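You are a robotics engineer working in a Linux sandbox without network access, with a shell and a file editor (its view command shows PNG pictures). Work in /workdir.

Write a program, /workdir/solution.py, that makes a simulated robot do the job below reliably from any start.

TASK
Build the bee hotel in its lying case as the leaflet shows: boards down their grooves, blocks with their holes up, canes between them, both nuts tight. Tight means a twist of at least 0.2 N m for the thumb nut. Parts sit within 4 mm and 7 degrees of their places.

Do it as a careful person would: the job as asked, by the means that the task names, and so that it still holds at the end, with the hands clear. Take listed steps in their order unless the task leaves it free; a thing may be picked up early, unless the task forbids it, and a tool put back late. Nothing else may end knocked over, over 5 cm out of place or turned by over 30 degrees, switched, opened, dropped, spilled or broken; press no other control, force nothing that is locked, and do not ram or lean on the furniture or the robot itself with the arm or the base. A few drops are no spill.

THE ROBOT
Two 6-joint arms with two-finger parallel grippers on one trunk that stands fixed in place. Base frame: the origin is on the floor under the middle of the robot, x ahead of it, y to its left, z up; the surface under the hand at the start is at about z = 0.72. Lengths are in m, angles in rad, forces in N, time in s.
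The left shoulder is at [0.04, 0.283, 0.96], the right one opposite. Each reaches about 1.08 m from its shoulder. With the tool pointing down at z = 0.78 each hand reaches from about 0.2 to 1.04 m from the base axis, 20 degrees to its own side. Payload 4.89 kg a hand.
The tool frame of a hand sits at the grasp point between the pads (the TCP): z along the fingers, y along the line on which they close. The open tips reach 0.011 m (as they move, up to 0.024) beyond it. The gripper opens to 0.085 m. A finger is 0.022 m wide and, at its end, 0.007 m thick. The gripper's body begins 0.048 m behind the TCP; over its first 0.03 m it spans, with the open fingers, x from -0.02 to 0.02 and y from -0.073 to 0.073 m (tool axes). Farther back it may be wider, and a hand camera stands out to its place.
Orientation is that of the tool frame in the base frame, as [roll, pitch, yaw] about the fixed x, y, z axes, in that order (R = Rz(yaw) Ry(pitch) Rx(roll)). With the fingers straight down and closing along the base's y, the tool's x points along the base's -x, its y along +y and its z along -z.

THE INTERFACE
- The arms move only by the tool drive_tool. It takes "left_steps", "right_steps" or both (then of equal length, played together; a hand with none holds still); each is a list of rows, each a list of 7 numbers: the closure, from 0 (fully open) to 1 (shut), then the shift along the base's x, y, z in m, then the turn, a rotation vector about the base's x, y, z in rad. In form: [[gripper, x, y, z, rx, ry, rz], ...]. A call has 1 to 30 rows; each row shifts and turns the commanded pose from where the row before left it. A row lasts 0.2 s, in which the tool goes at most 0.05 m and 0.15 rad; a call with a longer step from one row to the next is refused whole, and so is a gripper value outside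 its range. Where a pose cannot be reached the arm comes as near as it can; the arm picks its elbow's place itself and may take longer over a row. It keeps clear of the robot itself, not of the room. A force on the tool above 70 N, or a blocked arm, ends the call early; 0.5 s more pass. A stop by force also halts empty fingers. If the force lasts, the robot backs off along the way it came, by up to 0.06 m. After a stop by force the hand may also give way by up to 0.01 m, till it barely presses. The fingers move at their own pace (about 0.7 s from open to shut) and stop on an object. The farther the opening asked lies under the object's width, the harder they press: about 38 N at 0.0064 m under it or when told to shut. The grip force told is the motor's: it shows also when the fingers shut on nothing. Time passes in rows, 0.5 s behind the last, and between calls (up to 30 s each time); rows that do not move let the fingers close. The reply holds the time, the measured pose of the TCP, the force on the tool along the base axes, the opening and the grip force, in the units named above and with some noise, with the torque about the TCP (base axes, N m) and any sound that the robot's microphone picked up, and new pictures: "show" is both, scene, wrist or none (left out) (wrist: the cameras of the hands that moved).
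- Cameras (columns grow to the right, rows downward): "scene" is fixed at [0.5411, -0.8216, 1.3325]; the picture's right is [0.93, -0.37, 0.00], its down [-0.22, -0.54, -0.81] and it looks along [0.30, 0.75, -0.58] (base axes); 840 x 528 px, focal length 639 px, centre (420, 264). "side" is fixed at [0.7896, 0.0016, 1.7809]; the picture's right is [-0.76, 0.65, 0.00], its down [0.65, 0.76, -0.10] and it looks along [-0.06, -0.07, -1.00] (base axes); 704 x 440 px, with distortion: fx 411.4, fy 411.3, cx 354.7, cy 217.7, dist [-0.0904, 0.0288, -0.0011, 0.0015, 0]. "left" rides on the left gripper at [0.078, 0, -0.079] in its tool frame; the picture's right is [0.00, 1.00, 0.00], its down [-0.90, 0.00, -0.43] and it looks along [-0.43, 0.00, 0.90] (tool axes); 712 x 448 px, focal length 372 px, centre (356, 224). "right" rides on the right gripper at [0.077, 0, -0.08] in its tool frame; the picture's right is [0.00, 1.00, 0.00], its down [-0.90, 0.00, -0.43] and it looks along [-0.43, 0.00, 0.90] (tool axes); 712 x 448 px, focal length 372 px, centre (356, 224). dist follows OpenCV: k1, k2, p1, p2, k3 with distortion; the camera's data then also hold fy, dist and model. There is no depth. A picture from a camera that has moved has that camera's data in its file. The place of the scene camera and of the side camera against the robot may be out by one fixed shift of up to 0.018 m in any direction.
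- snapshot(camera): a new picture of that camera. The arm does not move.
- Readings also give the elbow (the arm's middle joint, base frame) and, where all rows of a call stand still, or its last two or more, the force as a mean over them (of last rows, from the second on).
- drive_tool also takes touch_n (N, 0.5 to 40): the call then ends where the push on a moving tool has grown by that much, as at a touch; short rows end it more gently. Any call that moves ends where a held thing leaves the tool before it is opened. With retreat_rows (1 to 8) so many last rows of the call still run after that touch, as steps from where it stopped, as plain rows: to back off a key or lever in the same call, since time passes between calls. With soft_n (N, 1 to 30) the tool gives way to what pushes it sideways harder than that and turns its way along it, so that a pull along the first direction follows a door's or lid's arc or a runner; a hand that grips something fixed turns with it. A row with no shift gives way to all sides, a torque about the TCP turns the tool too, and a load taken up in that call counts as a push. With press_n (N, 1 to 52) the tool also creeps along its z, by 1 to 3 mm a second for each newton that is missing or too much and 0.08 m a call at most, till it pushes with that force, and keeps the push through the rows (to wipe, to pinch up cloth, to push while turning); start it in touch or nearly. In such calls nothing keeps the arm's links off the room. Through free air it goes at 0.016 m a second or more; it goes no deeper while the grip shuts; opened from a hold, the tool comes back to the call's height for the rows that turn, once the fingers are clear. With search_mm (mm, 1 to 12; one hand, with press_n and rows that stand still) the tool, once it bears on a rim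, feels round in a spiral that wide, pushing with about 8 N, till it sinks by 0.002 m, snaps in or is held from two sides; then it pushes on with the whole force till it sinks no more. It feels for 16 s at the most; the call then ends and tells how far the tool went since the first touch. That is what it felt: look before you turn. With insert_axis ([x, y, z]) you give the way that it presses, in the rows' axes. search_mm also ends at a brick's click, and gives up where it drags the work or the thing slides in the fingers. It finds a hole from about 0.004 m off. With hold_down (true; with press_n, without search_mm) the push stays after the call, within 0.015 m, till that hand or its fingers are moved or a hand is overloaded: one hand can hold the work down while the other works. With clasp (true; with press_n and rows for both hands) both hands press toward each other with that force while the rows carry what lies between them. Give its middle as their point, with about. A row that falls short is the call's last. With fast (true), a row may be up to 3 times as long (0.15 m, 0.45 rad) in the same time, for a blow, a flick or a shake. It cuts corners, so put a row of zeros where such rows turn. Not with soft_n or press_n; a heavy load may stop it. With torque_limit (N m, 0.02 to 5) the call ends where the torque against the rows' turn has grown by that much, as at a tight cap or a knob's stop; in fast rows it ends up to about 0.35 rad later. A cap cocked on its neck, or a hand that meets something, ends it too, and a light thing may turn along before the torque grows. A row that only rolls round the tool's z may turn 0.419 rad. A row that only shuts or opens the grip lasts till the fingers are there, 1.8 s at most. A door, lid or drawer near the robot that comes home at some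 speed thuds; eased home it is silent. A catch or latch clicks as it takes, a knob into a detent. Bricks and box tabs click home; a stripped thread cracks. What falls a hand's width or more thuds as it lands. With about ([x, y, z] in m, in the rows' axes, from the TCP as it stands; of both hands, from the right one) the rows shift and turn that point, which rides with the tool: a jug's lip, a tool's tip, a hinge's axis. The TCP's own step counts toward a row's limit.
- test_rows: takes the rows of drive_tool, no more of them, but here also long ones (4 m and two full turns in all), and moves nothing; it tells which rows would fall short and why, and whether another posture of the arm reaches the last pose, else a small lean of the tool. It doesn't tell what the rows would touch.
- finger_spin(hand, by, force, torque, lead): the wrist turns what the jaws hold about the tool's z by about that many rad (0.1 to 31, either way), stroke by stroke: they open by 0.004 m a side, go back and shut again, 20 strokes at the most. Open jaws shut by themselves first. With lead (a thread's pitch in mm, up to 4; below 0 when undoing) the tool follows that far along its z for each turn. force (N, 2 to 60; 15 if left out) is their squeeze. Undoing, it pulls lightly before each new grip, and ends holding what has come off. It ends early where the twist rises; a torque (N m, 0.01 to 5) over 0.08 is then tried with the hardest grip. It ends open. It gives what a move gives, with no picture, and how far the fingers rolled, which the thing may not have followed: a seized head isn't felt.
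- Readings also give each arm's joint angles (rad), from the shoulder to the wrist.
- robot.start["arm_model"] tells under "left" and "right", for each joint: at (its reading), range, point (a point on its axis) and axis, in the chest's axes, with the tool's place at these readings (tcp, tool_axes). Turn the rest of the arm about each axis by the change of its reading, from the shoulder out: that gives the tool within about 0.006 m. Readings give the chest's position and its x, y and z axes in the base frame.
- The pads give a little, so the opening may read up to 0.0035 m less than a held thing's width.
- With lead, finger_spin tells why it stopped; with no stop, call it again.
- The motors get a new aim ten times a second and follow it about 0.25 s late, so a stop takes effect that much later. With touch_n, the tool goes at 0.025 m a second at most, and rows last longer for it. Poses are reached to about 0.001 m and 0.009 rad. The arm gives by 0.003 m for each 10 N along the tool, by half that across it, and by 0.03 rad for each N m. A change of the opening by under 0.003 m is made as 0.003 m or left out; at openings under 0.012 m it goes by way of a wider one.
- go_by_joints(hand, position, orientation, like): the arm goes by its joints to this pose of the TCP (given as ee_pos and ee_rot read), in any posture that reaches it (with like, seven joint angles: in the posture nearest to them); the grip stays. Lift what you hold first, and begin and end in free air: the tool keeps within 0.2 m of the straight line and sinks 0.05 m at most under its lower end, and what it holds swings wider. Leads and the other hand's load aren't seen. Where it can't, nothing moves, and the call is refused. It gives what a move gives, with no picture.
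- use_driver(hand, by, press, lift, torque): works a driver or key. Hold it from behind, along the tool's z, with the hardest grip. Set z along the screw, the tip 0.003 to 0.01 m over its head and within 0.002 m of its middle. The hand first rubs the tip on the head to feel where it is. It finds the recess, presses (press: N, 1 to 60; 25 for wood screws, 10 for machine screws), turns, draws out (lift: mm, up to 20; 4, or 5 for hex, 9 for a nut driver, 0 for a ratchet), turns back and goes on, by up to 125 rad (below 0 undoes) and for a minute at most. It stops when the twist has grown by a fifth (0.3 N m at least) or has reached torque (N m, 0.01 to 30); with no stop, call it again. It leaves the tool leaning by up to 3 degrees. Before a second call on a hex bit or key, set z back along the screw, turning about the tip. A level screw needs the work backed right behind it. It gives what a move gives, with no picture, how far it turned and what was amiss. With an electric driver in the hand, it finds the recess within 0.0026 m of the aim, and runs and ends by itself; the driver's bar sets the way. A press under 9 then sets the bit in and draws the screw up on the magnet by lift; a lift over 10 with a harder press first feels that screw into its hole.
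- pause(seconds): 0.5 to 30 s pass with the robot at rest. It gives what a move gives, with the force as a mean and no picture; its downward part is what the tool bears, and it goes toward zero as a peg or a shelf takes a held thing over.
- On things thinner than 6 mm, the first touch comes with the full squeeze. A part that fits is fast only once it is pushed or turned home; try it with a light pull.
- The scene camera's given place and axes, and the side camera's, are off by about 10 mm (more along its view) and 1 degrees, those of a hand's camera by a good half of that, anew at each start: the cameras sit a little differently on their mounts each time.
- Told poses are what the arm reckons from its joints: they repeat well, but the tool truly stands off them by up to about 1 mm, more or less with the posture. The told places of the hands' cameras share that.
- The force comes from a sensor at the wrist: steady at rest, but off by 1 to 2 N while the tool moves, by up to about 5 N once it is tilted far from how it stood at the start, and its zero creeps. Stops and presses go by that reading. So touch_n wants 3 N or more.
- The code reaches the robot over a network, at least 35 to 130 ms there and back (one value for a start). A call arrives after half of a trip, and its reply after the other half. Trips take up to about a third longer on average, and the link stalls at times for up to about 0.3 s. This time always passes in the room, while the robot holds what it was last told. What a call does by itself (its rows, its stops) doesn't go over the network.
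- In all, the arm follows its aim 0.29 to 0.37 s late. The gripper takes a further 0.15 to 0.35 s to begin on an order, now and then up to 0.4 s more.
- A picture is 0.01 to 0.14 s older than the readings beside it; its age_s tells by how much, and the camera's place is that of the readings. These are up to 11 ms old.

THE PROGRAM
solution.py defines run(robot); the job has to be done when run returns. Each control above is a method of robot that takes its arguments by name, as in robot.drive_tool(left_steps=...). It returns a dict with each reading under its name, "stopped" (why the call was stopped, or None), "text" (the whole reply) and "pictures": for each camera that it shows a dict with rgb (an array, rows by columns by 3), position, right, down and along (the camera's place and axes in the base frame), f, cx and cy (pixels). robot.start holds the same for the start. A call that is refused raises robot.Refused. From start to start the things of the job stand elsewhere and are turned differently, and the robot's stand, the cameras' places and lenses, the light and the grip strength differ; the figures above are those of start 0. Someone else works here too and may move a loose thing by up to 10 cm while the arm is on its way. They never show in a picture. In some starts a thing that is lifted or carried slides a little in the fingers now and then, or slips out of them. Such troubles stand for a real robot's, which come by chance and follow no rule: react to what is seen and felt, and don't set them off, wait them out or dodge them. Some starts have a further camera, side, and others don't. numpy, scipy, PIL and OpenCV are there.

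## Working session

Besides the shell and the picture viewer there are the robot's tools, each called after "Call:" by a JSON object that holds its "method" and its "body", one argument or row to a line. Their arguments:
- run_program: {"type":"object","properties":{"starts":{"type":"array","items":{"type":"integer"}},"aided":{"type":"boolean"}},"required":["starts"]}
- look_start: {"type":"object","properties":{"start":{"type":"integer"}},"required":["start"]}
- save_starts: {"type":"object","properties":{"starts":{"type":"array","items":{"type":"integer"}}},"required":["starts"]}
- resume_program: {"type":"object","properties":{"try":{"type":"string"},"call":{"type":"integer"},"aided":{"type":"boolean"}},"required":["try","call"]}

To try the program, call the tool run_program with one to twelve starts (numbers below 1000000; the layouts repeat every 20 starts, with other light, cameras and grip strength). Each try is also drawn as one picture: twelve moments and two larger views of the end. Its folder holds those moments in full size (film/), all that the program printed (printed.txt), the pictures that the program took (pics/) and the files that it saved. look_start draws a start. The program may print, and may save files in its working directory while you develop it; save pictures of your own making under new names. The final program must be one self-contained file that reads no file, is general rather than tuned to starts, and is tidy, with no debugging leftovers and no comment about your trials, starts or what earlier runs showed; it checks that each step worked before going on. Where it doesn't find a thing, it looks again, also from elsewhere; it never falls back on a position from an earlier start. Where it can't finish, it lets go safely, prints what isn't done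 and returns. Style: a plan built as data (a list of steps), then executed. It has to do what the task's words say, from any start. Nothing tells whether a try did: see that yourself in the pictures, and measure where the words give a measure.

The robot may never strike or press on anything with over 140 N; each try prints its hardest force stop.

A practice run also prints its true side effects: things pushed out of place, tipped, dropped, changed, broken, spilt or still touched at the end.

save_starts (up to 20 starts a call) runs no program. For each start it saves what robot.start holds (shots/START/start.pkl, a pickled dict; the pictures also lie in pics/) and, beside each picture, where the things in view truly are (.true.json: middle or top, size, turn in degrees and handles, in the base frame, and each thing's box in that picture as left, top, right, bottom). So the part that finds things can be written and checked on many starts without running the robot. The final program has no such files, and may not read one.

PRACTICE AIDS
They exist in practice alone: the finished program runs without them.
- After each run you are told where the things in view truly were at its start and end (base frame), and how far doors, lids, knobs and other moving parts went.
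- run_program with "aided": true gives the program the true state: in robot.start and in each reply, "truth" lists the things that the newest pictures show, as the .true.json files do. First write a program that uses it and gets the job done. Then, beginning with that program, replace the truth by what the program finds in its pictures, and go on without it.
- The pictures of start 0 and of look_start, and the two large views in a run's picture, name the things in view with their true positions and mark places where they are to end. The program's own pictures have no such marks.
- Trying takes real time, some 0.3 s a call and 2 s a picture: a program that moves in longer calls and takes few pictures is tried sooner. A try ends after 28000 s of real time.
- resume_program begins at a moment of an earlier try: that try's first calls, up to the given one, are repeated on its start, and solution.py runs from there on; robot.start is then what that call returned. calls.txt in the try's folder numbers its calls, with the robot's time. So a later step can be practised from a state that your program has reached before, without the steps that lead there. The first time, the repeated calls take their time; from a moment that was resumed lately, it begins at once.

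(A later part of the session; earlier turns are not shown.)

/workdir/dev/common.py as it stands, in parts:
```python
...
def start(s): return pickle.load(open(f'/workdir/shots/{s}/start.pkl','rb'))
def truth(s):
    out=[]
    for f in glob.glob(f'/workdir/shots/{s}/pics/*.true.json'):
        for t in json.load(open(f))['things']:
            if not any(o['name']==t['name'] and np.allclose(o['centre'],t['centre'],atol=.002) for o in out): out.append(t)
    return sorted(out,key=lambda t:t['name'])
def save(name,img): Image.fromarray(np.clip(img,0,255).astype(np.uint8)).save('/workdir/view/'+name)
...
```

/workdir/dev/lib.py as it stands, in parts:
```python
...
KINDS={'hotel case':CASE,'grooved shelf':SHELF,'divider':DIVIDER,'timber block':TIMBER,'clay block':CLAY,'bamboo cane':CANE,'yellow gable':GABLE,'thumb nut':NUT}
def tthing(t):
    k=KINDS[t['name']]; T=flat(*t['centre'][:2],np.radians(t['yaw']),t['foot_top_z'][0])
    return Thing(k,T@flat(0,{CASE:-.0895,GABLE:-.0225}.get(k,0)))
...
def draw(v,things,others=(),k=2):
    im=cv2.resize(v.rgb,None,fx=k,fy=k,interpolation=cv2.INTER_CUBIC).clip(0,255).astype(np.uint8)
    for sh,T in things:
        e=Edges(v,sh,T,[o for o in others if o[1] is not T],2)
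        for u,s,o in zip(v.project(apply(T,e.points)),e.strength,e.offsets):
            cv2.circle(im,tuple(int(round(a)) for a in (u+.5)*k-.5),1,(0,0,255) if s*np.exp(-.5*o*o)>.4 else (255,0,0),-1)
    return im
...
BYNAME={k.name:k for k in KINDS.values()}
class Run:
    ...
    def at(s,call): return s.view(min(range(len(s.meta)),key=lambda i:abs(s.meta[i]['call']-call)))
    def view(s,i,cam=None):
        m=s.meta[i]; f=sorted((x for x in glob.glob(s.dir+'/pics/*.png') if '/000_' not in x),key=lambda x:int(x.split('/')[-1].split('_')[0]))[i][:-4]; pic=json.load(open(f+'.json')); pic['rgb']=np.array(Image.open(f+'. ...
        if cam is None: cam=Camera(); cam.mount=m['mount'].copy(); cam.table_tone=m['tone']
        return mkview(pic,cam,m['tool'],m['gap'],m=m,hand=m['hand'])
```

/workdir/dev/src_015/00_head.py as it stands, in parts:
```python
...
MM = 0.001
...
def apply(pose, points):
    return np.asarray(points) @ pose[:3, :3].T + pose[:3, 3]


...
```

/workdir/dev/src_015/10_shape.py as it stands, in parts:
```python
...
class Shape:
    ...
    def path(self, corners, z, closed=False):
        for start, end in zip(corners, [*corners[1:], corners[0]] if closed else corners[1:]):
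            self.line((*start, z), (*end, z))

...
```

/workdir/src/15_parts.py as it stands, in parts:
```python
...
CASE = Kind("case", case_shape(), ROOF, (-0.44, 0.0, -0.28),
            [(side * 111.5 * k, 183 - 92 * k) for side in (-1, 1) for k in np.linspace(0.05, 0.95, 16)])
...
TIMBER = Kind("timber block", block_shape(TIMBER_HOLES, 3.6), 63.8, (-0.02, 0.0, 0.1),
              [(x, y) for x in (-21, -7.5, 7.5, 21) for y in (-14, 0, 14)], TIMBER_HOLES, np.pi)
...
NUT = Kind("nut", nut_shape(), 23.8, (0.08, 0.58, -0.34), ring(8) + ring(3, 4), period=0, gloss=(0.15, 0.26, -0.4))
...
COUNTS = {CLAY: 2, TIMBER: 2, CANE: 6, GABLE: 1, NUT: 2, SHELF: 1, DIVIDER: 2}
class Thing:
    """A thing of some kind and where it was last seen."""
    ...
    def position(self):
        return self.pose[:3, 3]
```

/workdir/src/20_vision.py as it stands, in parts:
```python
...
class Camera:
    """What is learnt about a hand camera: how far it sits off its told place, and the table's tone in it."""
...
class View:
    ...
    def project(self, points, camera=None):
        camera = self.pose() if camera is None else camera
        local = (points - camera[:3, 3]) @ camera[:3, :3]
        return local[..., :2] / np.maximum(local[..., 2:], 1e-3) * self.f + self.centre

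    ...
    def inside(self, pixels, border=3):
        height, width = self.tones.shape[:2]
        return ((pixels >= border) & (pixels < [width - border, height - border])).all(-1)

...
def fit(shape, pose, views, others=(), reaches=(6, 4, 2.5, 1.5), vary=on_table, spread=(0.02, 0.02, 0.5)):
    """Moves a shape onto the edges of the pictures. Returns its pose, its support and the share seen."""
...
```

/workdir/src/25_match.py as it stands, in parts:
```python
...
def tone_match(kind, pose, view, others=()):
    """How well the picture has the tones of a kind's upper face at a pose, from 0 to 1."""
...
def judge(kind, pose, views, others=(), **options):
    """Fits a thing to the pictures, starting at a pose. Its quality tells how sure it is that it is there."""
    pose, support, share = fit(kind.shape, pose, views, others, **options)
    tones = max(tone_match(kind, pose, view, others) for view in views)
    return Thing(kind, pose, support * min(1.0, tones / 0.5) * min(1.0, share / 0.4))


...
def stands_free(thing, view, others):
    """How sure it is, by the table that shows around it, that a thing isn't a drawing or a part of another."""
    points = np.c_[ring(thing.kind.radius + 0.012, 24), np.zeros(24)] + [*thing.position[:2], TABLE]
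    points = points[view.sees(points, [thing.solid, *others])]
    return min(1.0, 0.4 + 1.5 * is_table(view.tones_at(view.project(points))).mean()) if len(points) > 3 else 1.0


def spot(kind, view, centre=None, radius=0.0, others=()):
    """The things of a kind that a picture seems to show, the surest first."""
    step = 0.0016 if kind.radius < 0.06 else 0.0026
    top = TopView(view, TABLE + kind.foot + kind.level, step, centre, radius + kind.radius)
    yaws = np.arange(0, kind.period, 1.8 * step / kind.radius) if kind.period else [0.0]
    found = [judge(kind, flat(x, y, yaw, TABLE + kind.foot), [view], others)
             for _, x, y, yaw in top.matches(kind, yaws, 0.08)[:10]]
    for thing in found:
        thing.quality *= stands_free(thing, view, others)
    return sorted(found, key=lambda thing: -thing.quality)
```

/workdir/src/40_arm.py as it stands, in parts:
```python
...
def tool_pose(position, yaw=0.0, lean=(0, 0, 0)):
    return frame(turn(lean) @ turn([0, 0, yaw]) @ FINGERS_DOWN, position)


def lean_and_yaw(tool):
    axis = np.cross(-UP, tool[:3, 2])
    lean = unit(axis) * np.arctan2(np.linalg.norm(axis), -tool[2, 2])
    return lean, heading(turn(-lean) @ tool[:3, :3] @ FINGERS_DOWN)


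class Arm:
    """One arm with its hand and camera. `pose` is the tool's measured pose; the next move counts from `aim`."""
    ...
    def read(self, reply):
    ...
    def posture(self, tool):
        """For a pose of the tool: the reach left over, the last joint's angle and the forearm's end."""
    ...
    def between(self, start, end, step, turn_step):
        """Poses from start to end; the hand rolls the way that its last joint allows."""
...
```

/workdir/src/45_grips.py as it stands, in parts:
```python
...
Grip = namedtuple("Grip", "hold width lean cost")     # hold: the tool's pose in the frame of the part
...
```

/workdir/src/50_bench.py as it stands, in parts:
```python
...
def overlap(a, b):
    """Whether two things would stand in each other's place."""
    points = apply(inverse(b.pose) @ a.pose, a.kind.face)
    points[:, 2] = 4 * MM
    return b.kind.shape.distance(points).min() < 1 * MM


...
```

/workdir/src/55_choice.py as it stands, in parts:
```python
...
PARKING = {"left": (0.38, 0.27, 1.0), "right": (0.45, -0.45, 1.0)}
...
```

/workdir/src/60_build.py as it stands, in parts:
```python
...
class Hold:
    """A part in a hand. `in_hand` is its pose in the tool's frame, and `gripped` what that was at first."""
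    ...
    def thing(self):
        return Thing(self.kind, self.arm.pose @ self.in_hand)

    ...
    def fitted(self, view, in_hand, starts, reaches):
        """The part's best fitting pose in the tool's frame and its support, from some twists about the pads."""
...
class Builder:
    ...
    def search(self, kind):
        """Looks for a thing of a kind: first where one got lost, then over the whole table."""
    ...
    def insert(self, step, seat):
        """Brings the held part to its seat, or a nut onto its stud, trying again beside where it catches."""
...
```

View /workdir/view/a.png

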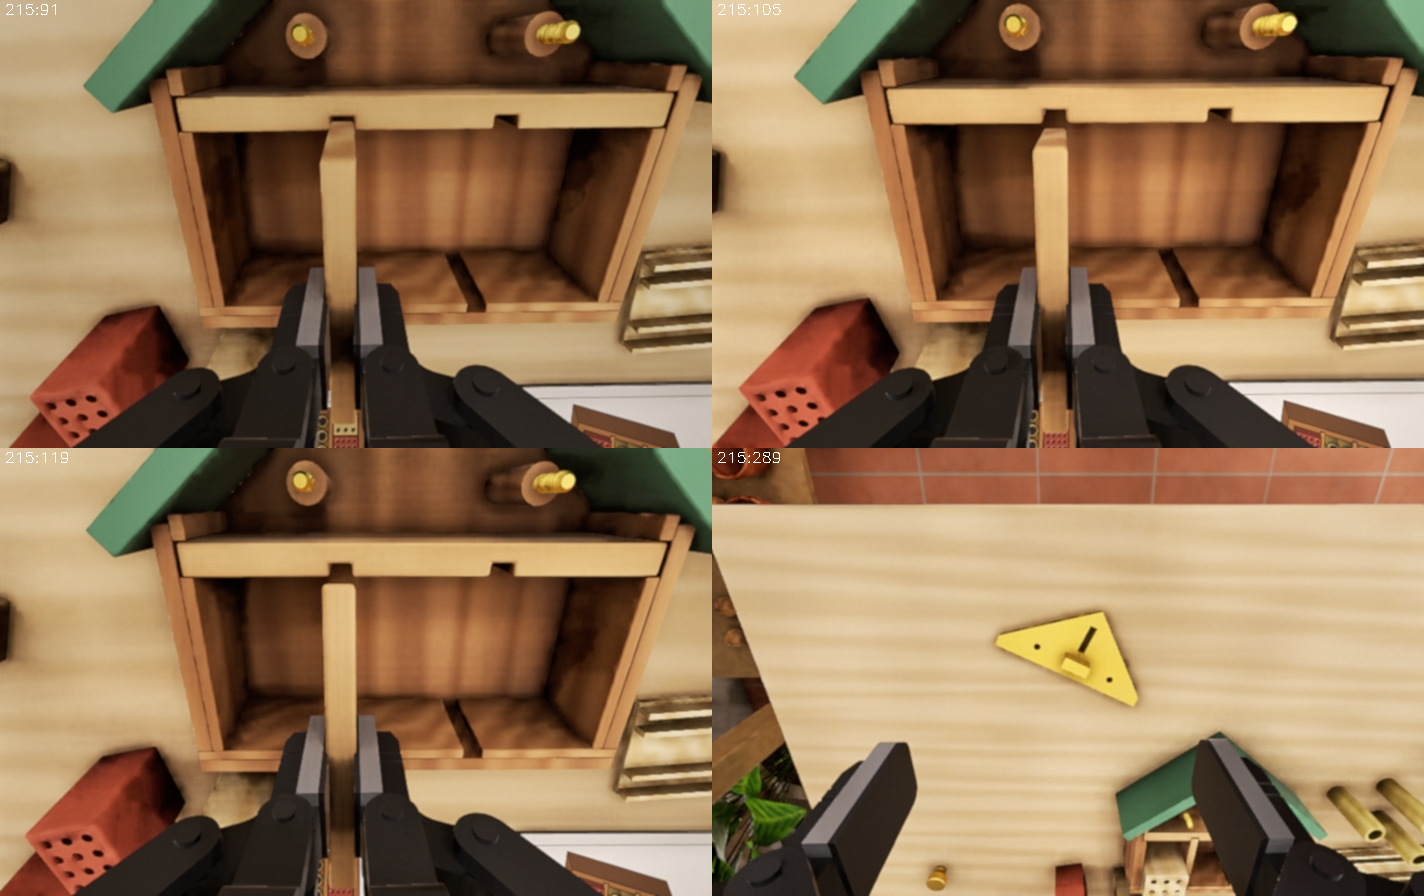

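```bash
cd /workdir && cat > dev/st.py <<'EOF'
# st.py RUN: number of lowering tries per insertion and in-hand quality
import sys,re,glob,collections
import numpy as np
C=collections.defaultdict(list)
for f in sorted(glob.glob(f'/workdir/runs/{sys.argv[1]}_start*/log.txt')):
    s=f.split('start')[1].split('/')[0]; cur=None
    for l in open(f):
        m=re.search(r'\[ *(\d+) .*==== (.*?): (\w+) lean (\d+)',l)
        if m: cur=dict(s=s,call=int(m[1]),label=m[2],arm=m[3],lean=m[4],q=[]); C[m[2].split()[-1]].append(cur)
        elif 'see_case' in l and ' hand q' in l and cur: cur['q'].append(float(re.search(r'hand q([\d.]+)',l)[1]))
for k,v in C.items():
    print(k,len(v),'q med %.2f min %.2f'%(np.median([x['q'][1] for x in v if len(x['q'])>1]),min(x['q'][1] for x in v if len(x['q'])>1)),'retries:',' '.join(f"{x['s']}@{x['call']}({x['label'].split()[0]},{x['arm'][0]}{x['lean']}):{len(x['q'])-1}" for x in v if len(x['q'])>2))
EOF
python dev/st.py 016; python dev/st.py 015 2>/dev/null | head -3; grep -h "hand q" runs/016_start215/log.txt | sed -n 1,22p | sed -E 's/.*hand q/q/; s/cpu.*//'
```

```text
shelf 12 q med 0.73 min 0.57 retries: 
divider 26 q med 0.81 min 0.67 retries: 215@86(left,r0):6 215@146(left,r0):6
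block 45 q med 0.80 min 0.69 retries: 
cane 64 q med 0.74 min 0.66 retries: 223@339(fifth,r0):6 223@389(fifth,r0):6 223@437(fifth,r0):6 223@486(fifth,r0):6
gable 9 q med 0.85 min 0.73 retries: 
nut 18 q med 0.83 min 0.75 retries: 
q0.79 (-0.2 -0.2 -1.1)(-0 -10 0) part (0.8 87.0 85.8)(-0 8 4) 
q0.65 (0.0 -0.2 -1.4)(-0 -7 0) part (-0.0 84.8 65.5)(-0 4 4) 
q0.77 (0.7 -0.0 -0.3)(-0 -4 0) part (-29.5 43.0 85.6)(-0 -1 -1573) 
q0.75 (0.7 0.0 -0.2)(-0 -3 0) part (-29.6 39.7 64.9)(1 -0 -1574) 
q0.56 (0.8 0.0 0.2)(-0 3 0) part (-30.5 40.9 64.4)(4 8 -1568) 
q0.51 (0.1 0.0 1.1)(-0 8 0) part (-29.9 37.2 63.9)(3 4 -1569) 
q0.53 (1.3 0.1 1.8)(-0 -6 0) part (-30.1 40.9 63.8)(-10 -6 -1572) 
q0.49 (1.3 0.1 1.8)(-0 -6 0) part (-28.8 40.0 64.9)(1 0 -1565) 
q0.59 (5.8 -0.1 -1.0)(0 -198 0) part (-31.5 34.4 67.0)(-148 -144 -1569) 
q0.69 (0.3 -0.0 0.2)(-0 -0 0) part (-29.4 39.9 87.0)(-8 4 1573) 
q0.78 (0.3 -0.0 0.2)(-0 -0 0) part (-30.2 40.1 64.9)(-0 -1 1573) 
q0.56 (0.9 0.0 0.2)(-0 -11 0) part (-30.0 41.0 65.1)(-4 6 1565) 
q0.54 (0.9 0.0 1.3)(-0 -6 0) part (-29.7 40.8 63.4)(3 -11 1573) 
q0.49 (0.9 0.0 1.3)(-0 -6 0) part (-30.3 38.0 64.5)(-2 5 1566) 
q0.48 (0.9 0.0 1.3)(-0 -6 0) part (-31.5 39.9 65.4)(6 -0 1574) 
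q0.47 (0.9 0.0 1.3)(-0 -6 0) part (-28.2 38.2 65.2)(-4 -3 1573) 
q0.65 (-0.6 -0.0 -1.0)(-0 -7 0) part (-29.6 39.5 87.1)(1 2 -1572) 
q0.74 (-0.2 0.0 -2.6)(-0 -11 0) part (-29.9 39.3 66.1)(-2 -1 -1572) 
q0.61 (0.5 -0.4 -2.1)(0 -19 -0) part (28.0 37.0 88.0)(-21 -14 -1574) 
q0.67 (0.1 -0.4 -1.9)(-0 -12 -0) part (30.0 39.3 64.9)(-2 11 -1566) 
q0.71 (0.2 -0.1 -0.6)(0 11 -0) part (-59.0 21.9 87.2)(-6 -6 3140) 
q0.74 (0.3 -0.2 -0.7)(0 10 -0) part (-60.3 19.5 64.9)(2 5 3140) 
```

```bash
cd /workdir && cat > /tmp/a.py <<'EOF'
import sys; sys.path.insert(0,'/workdir/dev')
from lib import *
R=Run('016_start215'); g0=R.at(88).m['held'][1]; ims=[]
for c in (91,98,105,112,119,126):
    v=R.at(c); m=v.m; h=Hold(None,BYNAME[m['held'][0]],Grip(*m['held'][3]),g0); res=[]
    for sw in np.arange(-.45,.2,.03):
        for z in (-2,0,2):
            for x in (-2,0,2):
                p,s=h.fitted(v,g0,[(x*MM,0,z*MM,0,sw,0)],(4,3,2)); e=p@h.grip.hold
                res.append((s,e[0,3]*1e3,e[2,3]*1e3,Rotation.from_matrix(e[:3,:3]).as_rotvec()[1]*1e3,p))
    res.sort(key=lambda r:-r[0]); print(c,[tuple(np.round(r[:4],2).tolist()) for r in res[:1]+res[8:9]+res[20:21]])
    ims.append(draw(v,[(h.kind.shape,v.tool@res[0][4])],(),2)[200:896,560:800])
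Image.fromarray(np.hstack(ims)).save('/workdir/view/a.png')
EOF
python /tmp/a.py; grep -hE "n(8|9|1[0-9]) to5 .*g(7|8)\.[0-9]/[1-9].* part \([-0-9. ]+ 5[3-7]\.[0-9]\)" runs/016_start2*/log.txt | sed -E 's/.* e (\([^)]*\)).* F (\([^)]*\)).*part (\([^)]*\)).*/\2/' | awk '{printf "%s ", $3}'
```

```text
91 [(0.75, 1.07, -2.04, -7.28), (0.75, 0.87, -2.1, -29.53), (0.7, 0.3, -0.34, 5.97)]
98 [(0.77, 2.77, -2.91, -80.05), (0.74, 2.38, -1.83, -102.54), (0.68, 2.72, -1.57, -83.36)]
105 [(0.74, 4.4, -7.95, -263.35), (0.71, 6.52, -8.19, -303.27), (0.67, 2.75, -0.94, -118.46)]
112 [(0.72, 4.29, -1.44, -170.43), (0.71, 4.64, -2.9, -180.65), (0.67, 7.77, -7.23, -328.81)]
119 [(0.69, 5.6, 3.64, -388.23), (0.67, 5.51, -1.89, -204.04), (0.66, 5.51, -1.92, -203.03)]
126 [(0.72, 9.06, -8.28, -426.96), (0.7, 8.58, -7.66, -399.0), (0.65, 6.62, -7.26, -321.18)]
0.6) -0.3) 0.3) 0.7) 0.4) 2.1) 3.1) 0.2) 0.6) 0.3) -0.4) 2.2) 2.6) -0.1) 0.3) 0.0) 0.4) 0.5) 0.5) 0.8) 0.1) 0.5) 0.5) 0.5) 0.5) 1.0) 0.0) -0.3) 0.6) 1.4) -0.4) -1.0) -0.1) 0.5) 
```

View /workdir/view/a.png

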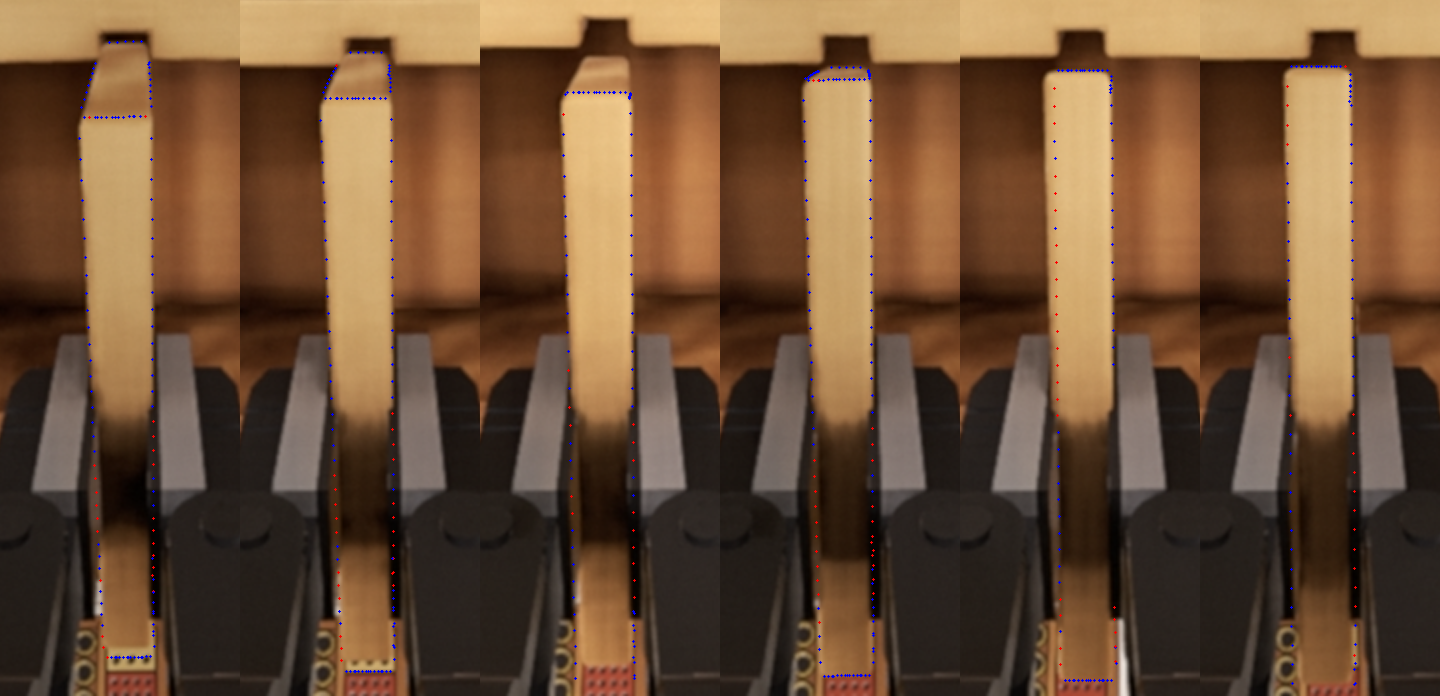

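```bash
cd /workdir && cat > /tmp/a.py <<'EOF'
import sys; sys.path.insert(0,'/workdir/dev')
from lib import *
R=Run('016_start215'); last=R.meta[-1]; T=[tthing(t) for t in truth(15) if t['name']=='timber block']
t=[x for x in T if x.position[0]>.85][0]; print(t.position); ims=[]
for i,m in enumerate(R.meta):
    if abs(m['tool'][2,3]-1.0)<.004 and abs(m['tool'][2,2]+1)<1e-3 and m['gap']>.08:
        cam=Camera(); cam.mount=last['cams'][m['hand']][0]; cam.table_tone=last['cams'][m['hand']][1]; v=R.view(i,cam)
        u=v.project(apply(t.pose,np.array([[0,0,.05]])))[0]
        if v.inside(u,10):
            case=m['case'] if m['case'] is not None and i>19 else R.meta[22]['case']; O=[(CASE.shape,case)]
            j=judge(TIMBER,t.pose,[v],O); f=fit(TIMBER.shape,t.pose,[v],O); S=[x for x in spot(TIMBER,v,None,0,O) if np.linalg.norm(x.position-t.position)<.01]
            print(m['call'],'judge %.2f sup %.2f share %.2f tone %.2f free %.2f'%(j.quality,f[1],f[2],tone_match(TIMBER,j.pose,v,O),stands_free(j,v,O)),[round(x.quality,2) for x in S])
            im=np.pad(draw(v,[(TIMBER.shape,j.pose)],O,3),((150,150),(150,150),(0,0))); x,y=(u*3+150).astype(int); ims.append(im[y-140:y+140,x-140:x+140])
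Image.fromarray(np.hstack(ims[:5])).save('/workdir/view/a.png')
EOF
python /tmp/a.py
```

```text
[ 0.874 -0.224  0.72 ]
3 judge 0.67 sup 0.70 share 0.64 tone 0.48 free 0.78 [np.float64(0.52)]
5 judge 0.00 sup 0.00 share 0.00 tone 1.00 free 0.40 []
7 judge 0.67 sup 0.67 share 0.80 tone 0.79 free 0.65 [np.float64(0.44)]
9 judge 0.67 sup 0.67 share 0.80 tone 0.83 free 0.78 [np.float64(0.51)]
26 judge 0.00 sup 0.00 share 0.00 tone 1.00 free 1.00 []
281 judge 0.67 sup 0.67 share 0.80 tone 0.80 free 0.65 [np.float64(0.44)]
283 judge 0.64 sup 0.64 share 0.80 tone 0.83 free 0.63 [np.float64(0.4)]
296 judge 0.76 sup 0.76 share 0.56 tone 0.84 free 0.90 [np.float64(0.69)]
305 judge 0.65 sup 0.72 share 0.62 tone 0.46 free 0.83 [np.float64(0.54)]
307 judge 0.00 sup 0.00 share 0.00 tone 1.00 free 0.65 []
309 judge 0.72 sup 0.72 share 0.80 tone 0.78 free 0.72 [np.float64(0.53)]
311 judge 0.69 sup 0.69 share 0.80 tone 0.82 free 0.73 [np.float64(0.5)]
316 judge 0.00 sup 0.00 share 0.00 tone 1.00 free 1.00 []
```

View /workdir/view/a.png

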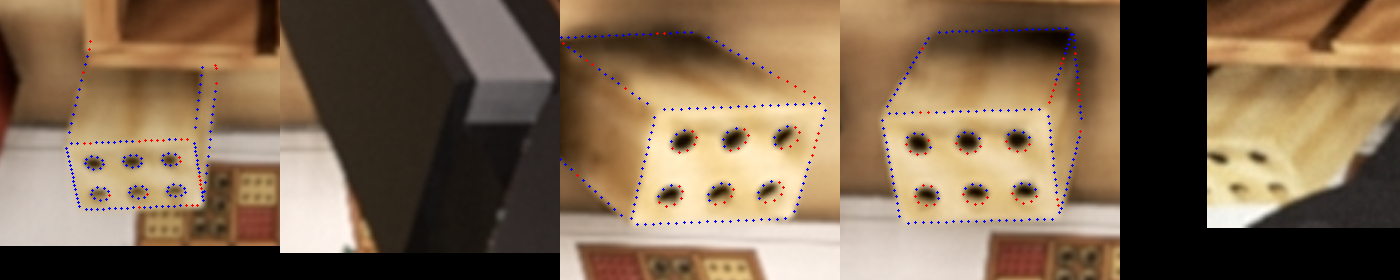

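```bash
cd /workdir && cat > dev/t11.py <<'EOF'
# true/false candidate statistics over the survey views of runs
import sys; sys.path.insert(0,'/workdir/dev')
from lib import *
from multiprocessing import Pool
def one(d):
    s=int(d.split('start')[-1]); R=Run(d.split('/')[-1]); TR=[tthing(t) for t in truth(s%20) if t['name'] in KINDS]; last=R.meta[-1]; V=[]
    for i,m in enumerate(R.meta[:20]):
        if abs(m['tool'][2,3]-1.0)<.004 and abs(m['tool'][2,2]+1)<1e-3 and m['gap']>.08:
            cam=Camera(); cam.mount=last['cams'][m['hand']][0]; cam.table_tone=last['cams'][m['hand']][1]; V.append(R.view(i,cam))
    O=[(CASE.shape,R.meta[21]['case'])]; out=[]
    TR+=[Thing(NUT,t[1]) for t in R.meta[21]['loose'] if t[0]=='nut' and t[1][1,3]<0]
    for k in COUNTS:
        F=[(t,j) for j,v in enumerate(V) for t in spot(k,v,None,0,O) if t.quality>.3]; G=[]
        for t,j in sorted(F,key=lambda a:-a[0].quality):
            for g in G:
                if np.linalg.norm(g[0].position-t.position)<.006: g[1].setdefault(j,t.quality); break
            else: G.append((t,{j:t.quality}))
        for x in TR:
            if x.kind is k:
                g=[q for t,q in G if np.linalg.norm((x.position-t.position)[:2])<.008]; out.append((k.name,'T',s,(list(g[0].values()) if g else [])+[0,0]))
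        for t,q in G:
            if not any(overlap(t,x) or np.linalg.norm((x.position-t.position)[:2])<.008 for x in TR) and .27<t.position[0]<1.15 and -.7<t.position[1]<.5: out.append((k.name,'F',s,list(q.values())+[0,0]))
    return out
if __name__=='__main__':
    A=sum(Pool(2).map(one,[d for r in sys.argv[1:] for d in sorted(glob.glob(f'/workdir/runs/{r}_start*'))]),[])
    for k in COUNTS:
        T=sorted([a for a in A if a[:2]==(k.name,'T')],key=lambda a:a[3][0]); F=sorted([a for a in A if a[:2]==(k.name,'F')],key=lambda a:-a[3][0])
        f=lambda L:' '.join(f'{a[2]}:{a[3][0]:.2f}/{a[3][1]:.2f}' for a in L)
        print(k.name,len(T),'worst true',f(T[:5]),'| best false',f(F[:4]),'| best false pair',f(sorted(F,key=lambda a:-a[3][1])[:2]))
EOF
python - <<'EOF'
p='/workdir/src/25_match.py'; s=open(p).read()
s=s.replace('''    for thing in found:
        thing.quality *= stands_free''','''    for thing in found if kind is NUT else ():
        thing.quality *= stands_free''')
open(p,'w').write(s)
EOF
time python dev/t11.py 015 016
```

```text
clay block 48 worst true 200:0.00/0.00 204:0.00/0.00 207:0.00/0.00 208:0.59/0.00 205:0.71/0.69 | best false 213:0.45/0.00 213:0.42/0.00 223:0.42/0.00 216:0.40/0.00 | best false pair 213:0.45/0.00 213:0.42/0.00
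timber block 48 worst true 205:0.65/0.63 215:0.67/0.66 215:0.68/0.67 201:0.70/0.63 211:0.72/0.59 | best false  | best false pair 
cane 144 worst true 208:0.62/0.00 205:0.67/0.58 215:0.69/0.63 215:0.69/0.68 215:0.69/0.67 | best false  | best false pair 
gable 24 worst true 215:0.84/0.82 205:0.85/0.84 201:0.88/0.84 214:0.88/0.88 211:0.88/0.86 | best false  | best false pair 
nut 48 worst true 211:0.35/0.00 205:0.80/0.78 212:0.80/0.00 218:0.80/0.80 220:0.80/0.79 | best false 215:0.86/0.77 203:0.69/0.00 219:0.69/0.00 203:0.68/0.00 | best false pair 215:0.86/0.77 204:0.37/0.34
shelf 24 worst true 221:0.75/0.00 220:0.81/0.73 218:0.82/0.77 203:0.83/0.62 223:0.84/0.78 | best false 219:0.71/0.00 219:0.64/0.00 219:0.60/0.00 209:0.59/0.00 | best false pair 219:0.71/0.00 219:0.64/0.00
divider 48 worst true 221:0.61/0.00 220:0.69/0.00 222:0.74/0.72 205:0.76/0.00 221:0.79/0.00 | best false 210:0.70/0.00 219:0.69/0.00 201:0.65/0.00 206:0.64/0.48 | best false pair 219:0.62/0.50 206:0.64/0.48
real	8m8.997s
user	15m25.604s
sys	0m3.542s
```

```bash
cd /workdir && dev/lg 016 214 408 424 200; echo; dev/lg 016 217 428 449 200 | cut -c1-200; grep -h see_case runs/016_start220/log.txt | sed -E 's/ hand.*//; s/ cpu.*//; s/see_case case//' | awk '{k=$(NF-4)" "$(NF-3); if (NR%4==0) print}' | cut -c1-60 | tr '\n' ';'
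```

```text
[408 750.7] r n5 (810.2 -196.5 819.5) e (0.4 -0.4 -0.3) (-0 -0 -0) F (0.4 -0.3 -0.1) Mz 0.01 g38.0/0 
[409 818.6] finger_spin {'hand': 'right', 'by': 18.84955592153876, 'torque': 0.3, 'lead': 1.0} (810.3 -197.4 816.3) F (-0.1 0.3 0.1) M (-0.04 -0.02 0.02) g 0.038 j6 2.704 | fingers rolled: 18.326 / st
[410 818.6] see_case case q0.92 (767.7 -87.8 720.0)(-0 -0 -3132)
[411 819.9] r n2 to5 (809.8 -197.9 823.9) e (-1.0 -0.3 0.1) (0 0 0) F (0.0 0.2 -0.3) Mz -0.01 g38.0/0 
[412 821.6] r n5 (810.2 -197.6 820.0) e (-0.6 -0.0 0.2) (0 0 0) F (0.1 -0.6 0.2) Mz 0.01 g38.0/0 
[413 894.2] finger_spin {'hand': 'right', 'by': 18.84955592153876, 'torque': 0.3, 'lead': 1.0} (809.7 -196.8 819.0) F (0.1 -0.4 -0.2) M (0.08 0.00 0.01) g 0.038 j6 -0.632 | fingers rolled: 13.352 / st
[414 895.8] r n4 (809.5 -197.2 844.4) e (-0.2 -0.4 0.3) (0 -0 0) F (0.0 0.1 -0.6) Mz 0.00 g38.0/0 
[415 896.9] r n2 (809.5 -197.2 844.4) e (-0.2 -0.4 0.3) (0 -0 0) F (0.1 0.0 -0.4) Mz 0.00 g38.0/0 
[416 896.9] see_case case q0.76 (768.7 -86.5 719.8)(0 0 3133)
[416 896.9] height_of left nut 0.5 [0.72, 0.64, 0.34, 0.33, 0.35, 0.18, 0.07, 0.03, 0.02, 0.08] (-0.0 0.0 0.5)(-0 0 0)
[417 900.5] r n12 (449.8 -448.4 999.6) e (-0.2 1.6 -0.4) (-2 -5 6) F (0.3 0.6 -0.2) Mz 0.00 g38.0/0 
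[418 903.1] l n14 (667.2 262.5 884.2) e (-90.0 1.7 35.9) (-0 -2 -12) F (-0.5 -0.8 -0.3) Mz 0.00 g56.2/0 the left forearm leant on something, up to 51 N / stops so far: 1 / @11 the arm was blocked
[418 903.1] TROUBLE grasp the left hand did not get there (@11 the arm was blocked)
[419 905.2] l n6 (757.3 260.8 848.5) e (0.1 -0.0 0.2) (3 7 -5) F (0.3 -0.3 -0.1) Mz -0.01 g56.2/0 stops so far: 1
[420 905.2] track nut True q0.83 (758.4 259.9 720.0)(0 0 55)
[421 907.3] l n6 (758.6 259.5 782.6) e (0.2 -0.4 0.2) (3 7 -5) F (0.3 -0.2 0.1) Mz 0.01 g42.6/0 stops so far: 1
[422 909.7] l n8 to5 (758.6 260.3 754.2) e (0.2 0.4 -0.2) (-0 -2 3) F (0.1 -0.2 0.0) Mz 0.01 g42.6/0 stops so far: 1
[423 909.7] track nut True q0.87 (758.4 259.4 720.0)(0 0 55)
[424 912.0] l n7 (758.2 259.4 753.6) e (-0.2 -0.0 -0.8) (-0 -2 3) F (0.3 -0.9 -0.2) Mz 0.00 g42.6/0 stops so far: 1

[428 909.9] see_case case q0.79 (727.5 -157.0 720.0)(0 0 -1645)
[429 911.2] r n2 to5 (833.0 -206.5 824.0) e (-1.1 0.7 0.2) (-2 -1 -0) F (0.2 0.4 0.1) Mz -0.01 g38.4/0 
[430 913.0] r n5 (832.7 -206.2 820.1) e (-1.4 1.0 0.3) (0 0 0) F (0.0 -0.3 1.3) Mz 0.00 g38.0/0 
[431 976.6] finger_spin {'hand': 'right', 'by': 18.84955592153876, 'torque': 0.3, 'lead': 1.0} (833.1 -204.8 817.3) F (0.0 -0.9 0.8) M (0.11 0.03 0.01) g 0.0384 j6 2.709 | fingers rolled: 15.882 / str
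[432 976.6] see_case case q0.70 (728.2 -156.7 719.9)(0 0 -1642)
[433 978.0] r n2 to5 (833.2 -204.7 823.8) e (-1.5 1.5 0.1) (-0 -0 0) F (-0.4 -0.3 0.7) Mz -0.01 g38.4/0 
[434 979.8] r n5 (833.3 -204.9 819.8) e (-1.4 1.3 0.1) (-1 1 0) F (-0.9 0.1 0.2) Mz 0.00 g38.4/0 
[435 1045.3] finger_spin {'hand': 'right', 'by': 18.84955592153876, 'torque': 0.3, 'lead': 1.0} (833.5 -205.0 818.3) F (-0.3 -0.4 0.3) M (0.03 -0.03 0.00) g 0.038 j6 2.712 | fingers rolled: 15.708 / s
[436 1045.3] TROUBLE see_case the case is not to be seen
[437 1049.7] r n1 (833.5 -205.0 818.3) e (-1.6 1.0 0.0) (0 0 0) F (-0.2 0.1 0.6) Mz 0.00 g44.4/0 
[438 1051.3] r n4 (834.5 -205.2 844.2) e (-0.6 0.8 0.2) (-0 -0 -0) F (-1.1 0.2 0.0) Mz 0.00 g44.4/0 
[439 1056.7] r n23 (846.1 -162.4 900.3) e (-1.8 0.7 0.3) (-1 0 -2) F (0.1 0.3 0.1) Mz -0.01 g85.2/0 
[440 1056.7] find_case_again done
[441 1059.5] r n9 (834.0 -205.5 844.1) e (-0.4 -0.5 0.3) (1 -2 3) F (-0.1 0.2 0.3) Mz 0.01 g38.0/0 
[443 1061.3] r n4 to5 (833.1 -205.0 823.1) e (-0.7 0.3 -0.8) (1 -2 3) F (-0.6 -0.3 0.7) Mz 0.01 g38.0/0 
[444 1063.1] r n5 (833.8 -205.6 819.5) e (-0.0 -0.3 -0.4) (1 -2 3) F (-0.1 0.4 0.4) Mz 0.01 g38.0/0 
[445 1076.2] finger_spin {'hand': 'right', 'by': 18.84955592153876, 'torque': 0.3, 'lead': 1.0} (833.6 -205.4 819.6) F (-0.3 -0.4 0.3) M (0.04 -0.01 0.02) g 0.038 j6 -0.503 | fingers rolled: 0.0 / str
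[446 1077.8] r n4 (833.5 -205.0 844.4) e (-0.1 0.4 0.2) (0 -0 -0) F (-0.2 0.5 -0.3) Mz -0.01 g38.0/0 
[447 1079.0] r n2 (833.5 -205.0 844.4) e (-0.1 0.4 0.2) (0 -0 -0) F (-0.3 0.7 -0.1) Mz 0.00 g38.0/0 
[448 1079.0] see_case case q0.89 (727.2 -155.1 720.1)(0 0 -1642)
[448 1079.0] height_of right nut 0.2 [0.81, 0.81, 0.39, 0.46, 0.4, 0.26, 0.3, 0.26, 0.22, 0.14] (-0.0 -0.0 0.2)(0 -0 -0)
[449 1082.7] r n13 (450.0 -449.1 1000.1) e (0.0 0.9 0.1) (2 -2 4) F (0.4 -0.5 -0.2) Mz -0.01 g38.0/0 
[  85  187.2]  q0.87 (717.9 -87.4 720.1)(-0 0 -1693);[ 140  293.6]  q0.88 (717.3 -87.5 720.0)(-0 0 -1692);[ 171  343.7]  q0.89 (719.8 -88.0 720.4)(0 -0 -1690);[ 208  398.2]  q0.88 (719.9 -88.1 720.1)(0 -0 -1691);[ 248  463.1]  q0.90 (720.1 -88.3 720.3)(0 -0 -1692);[ 278  515.3]  q0.87 (716.9 -87.1 719.8)(0 0 -1689);[ 310  566.3]  q0.90 (716.8 -87.4 719.5)(-0 0 -1689);[ 338  612.0]  q0.91 (721.4 -87.4 720.4)(0 -0 -1692);[ 368  662.6]  q0.90 (717.4 -87.7 719.8)(0 -0 -1690);[ 406  725.2]  q0.94 (719.9 -88.1 720.2)(0 -0 -1693);[ 432  767.8]  q0.86 (716.9 -87.1 719.9)(-0 -0 -1693);[ 457  971.8]  q0.89 (718.9 -82.6 720.2)(0 -0 -1705);[ 471 1135.3]  q0.80 (717.3 -81.6 719.8)(0 0 -1710);
```

```bash
cd /workdir && grep -o "sides ([^)]*)" runs/016_start214/log.txt; grep -l "leant" runs/01*/log.txt; cat > /tmp/a.py <<'EOF'
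import sys; sys.path.insert(0,'/workdir/dev')
from lib import *
class Rb: start=start(14)
A=Arm(Rb,'left'); print(A.root)
R=Run('016_start214'); m=R.at(420).m; end=m['tool']; print(lean_and_yaw(end))
for p in A.between(tool_pose(PARKING['left']),end,.04,.135): s,r,e=A.posture(p); print(p[:3,3],round(r,2),e)
print(Rb.start['arm_model']['left']['point'])
EOF
python /tmp/a.py; ls runs/016_start214 runs/016_start214/film shots/14 shots/14/pics; grep -E "^ *(41[6-9]|420)\b" runs/016_start214/calls.txt | cut -c1-200
```

```text
sides (-695.0 375.0)
runs/016_start212/log.txt
runs/016_start214/log.txt
[0.06 0.42 0.96]
(array([ 0.004,  0.006, -0.   ]), np.float64(0.05077922074352506))
[0.414 0.269 0.986] 0.05 [0.321 0.407 1.228]
[0.449 0.268 0.972] 0.06 [0.356 0.406 1.215]
[0.483 0.268 0.959] 0.06 [0.39  0.405 1.201]
[0.517 0.267 0.945] 0.06 [0.424 0.404 1.187]
[0.551 0.266 0.931] 0.07 [0.458 0.403 1.174]
[0.586 0.265 0.917] 0.07 [0.493 0.402 1.16 ]
[0.62  0.264 0.903] 0.07 [0.527 0.401 1.146]
[0.654 0.264 0.89 ] 0.08 [0.561 0.4   1.132]
[0.689 0.263 0.876] 0.08 [0.595 0.399 1.119]
[0.723 0.262 0.862] 0.08 [0.63  0.398 1.105]
[0.757 0.261 0.848] 0.09 [0.664 0.397 1.091]
[[0.06, 0.42, 0.0], [0.0536, 0.2821, 0.0], [0.0536, 0.2821, 0.0], [0.1902, 0.407, 0.4044], [0.5758, 0.3892, 0.336], [0.57, 0.2623, 0.336], [0.6698, 0.2577, 0.236]]
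runs/016_start214:
calls.txt
film
film.png
log.txt
pics
printed.txt
solution.py
views.pkl

runs/016_start214/film:
00_0s.png
01_36s.png
02_65s.png
03_154s.png
04_193s.png
05_241s.png
06_300s.png
07_376s.png
08_468s.png
09_644s.png
10_894s.png
11_1112s.png

shots/14:
pics
start.pkl

shots/14/pics:
000_left.json
000_left.png
000_left.true.json
000_right.json
000_right.png
000_right.true.json
000_scene.json
000_scene.png
000_scene.true.json
000_side.json
000_side.png
000_side.true.json
416 897.0 s snapshot
417 900.5 s drive_tool
418 903.1 s drive_tool
419 905.2 s drive_tool
420 905.3 s snapshot
```

```bash
cd /workdir && grep -B2 -A1 "leant" runs/016_start212/log.txt | cut -c1-260; grep -o "sides ([^)]*)" runs/016_start212/log.txt; python - <<'EOF'
from PIL import Image
a=Image.open('/workdir/runs/016_start214/film/10_894s.png').convert('RGB'); b=Image.open('/workdir/shots/14/pics/000_side.png').convert('RGB'); c=Image.open('/workdir/shots/14/pics/000_scene.png').convert('RGB')
print(a.size,b.size,c.size)
im=Image.new('RGB',(c.width+b.width,c.height)); im.paste(c,(0,0)); im.paste(b,(c.width,0)); im.save('/workdir/view/a.png')
EOF
```

```text
[ 397  834.7]   look left
[ 397  834.7] track nut True q0.86 (657.9 353.6 720.0)(0 0 176) cpu 0.1
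[ 398  836.9]   l n6  (654.8 353.8 782.6) e (0.1 0.7 -0.5) (-2 3 -1) F (0.5 -0.9 1.0) Mz 0.02 g42.0/0  the left forearm leant on something, up to 14 N
[ 399  839.3]   l n8 to5 (654.6 353.4 755.7) e (-0.1 0.3 0.6) (-2 3 -1) F (0.3 -1.0 1.3) Mz 0.02 g42.0/0  the left forearm leant on something, up to 5 N
[ 400  839.3]   look left
sides (-645.0 425.0)
(640, 400) (704, 440) (840, 528)
```

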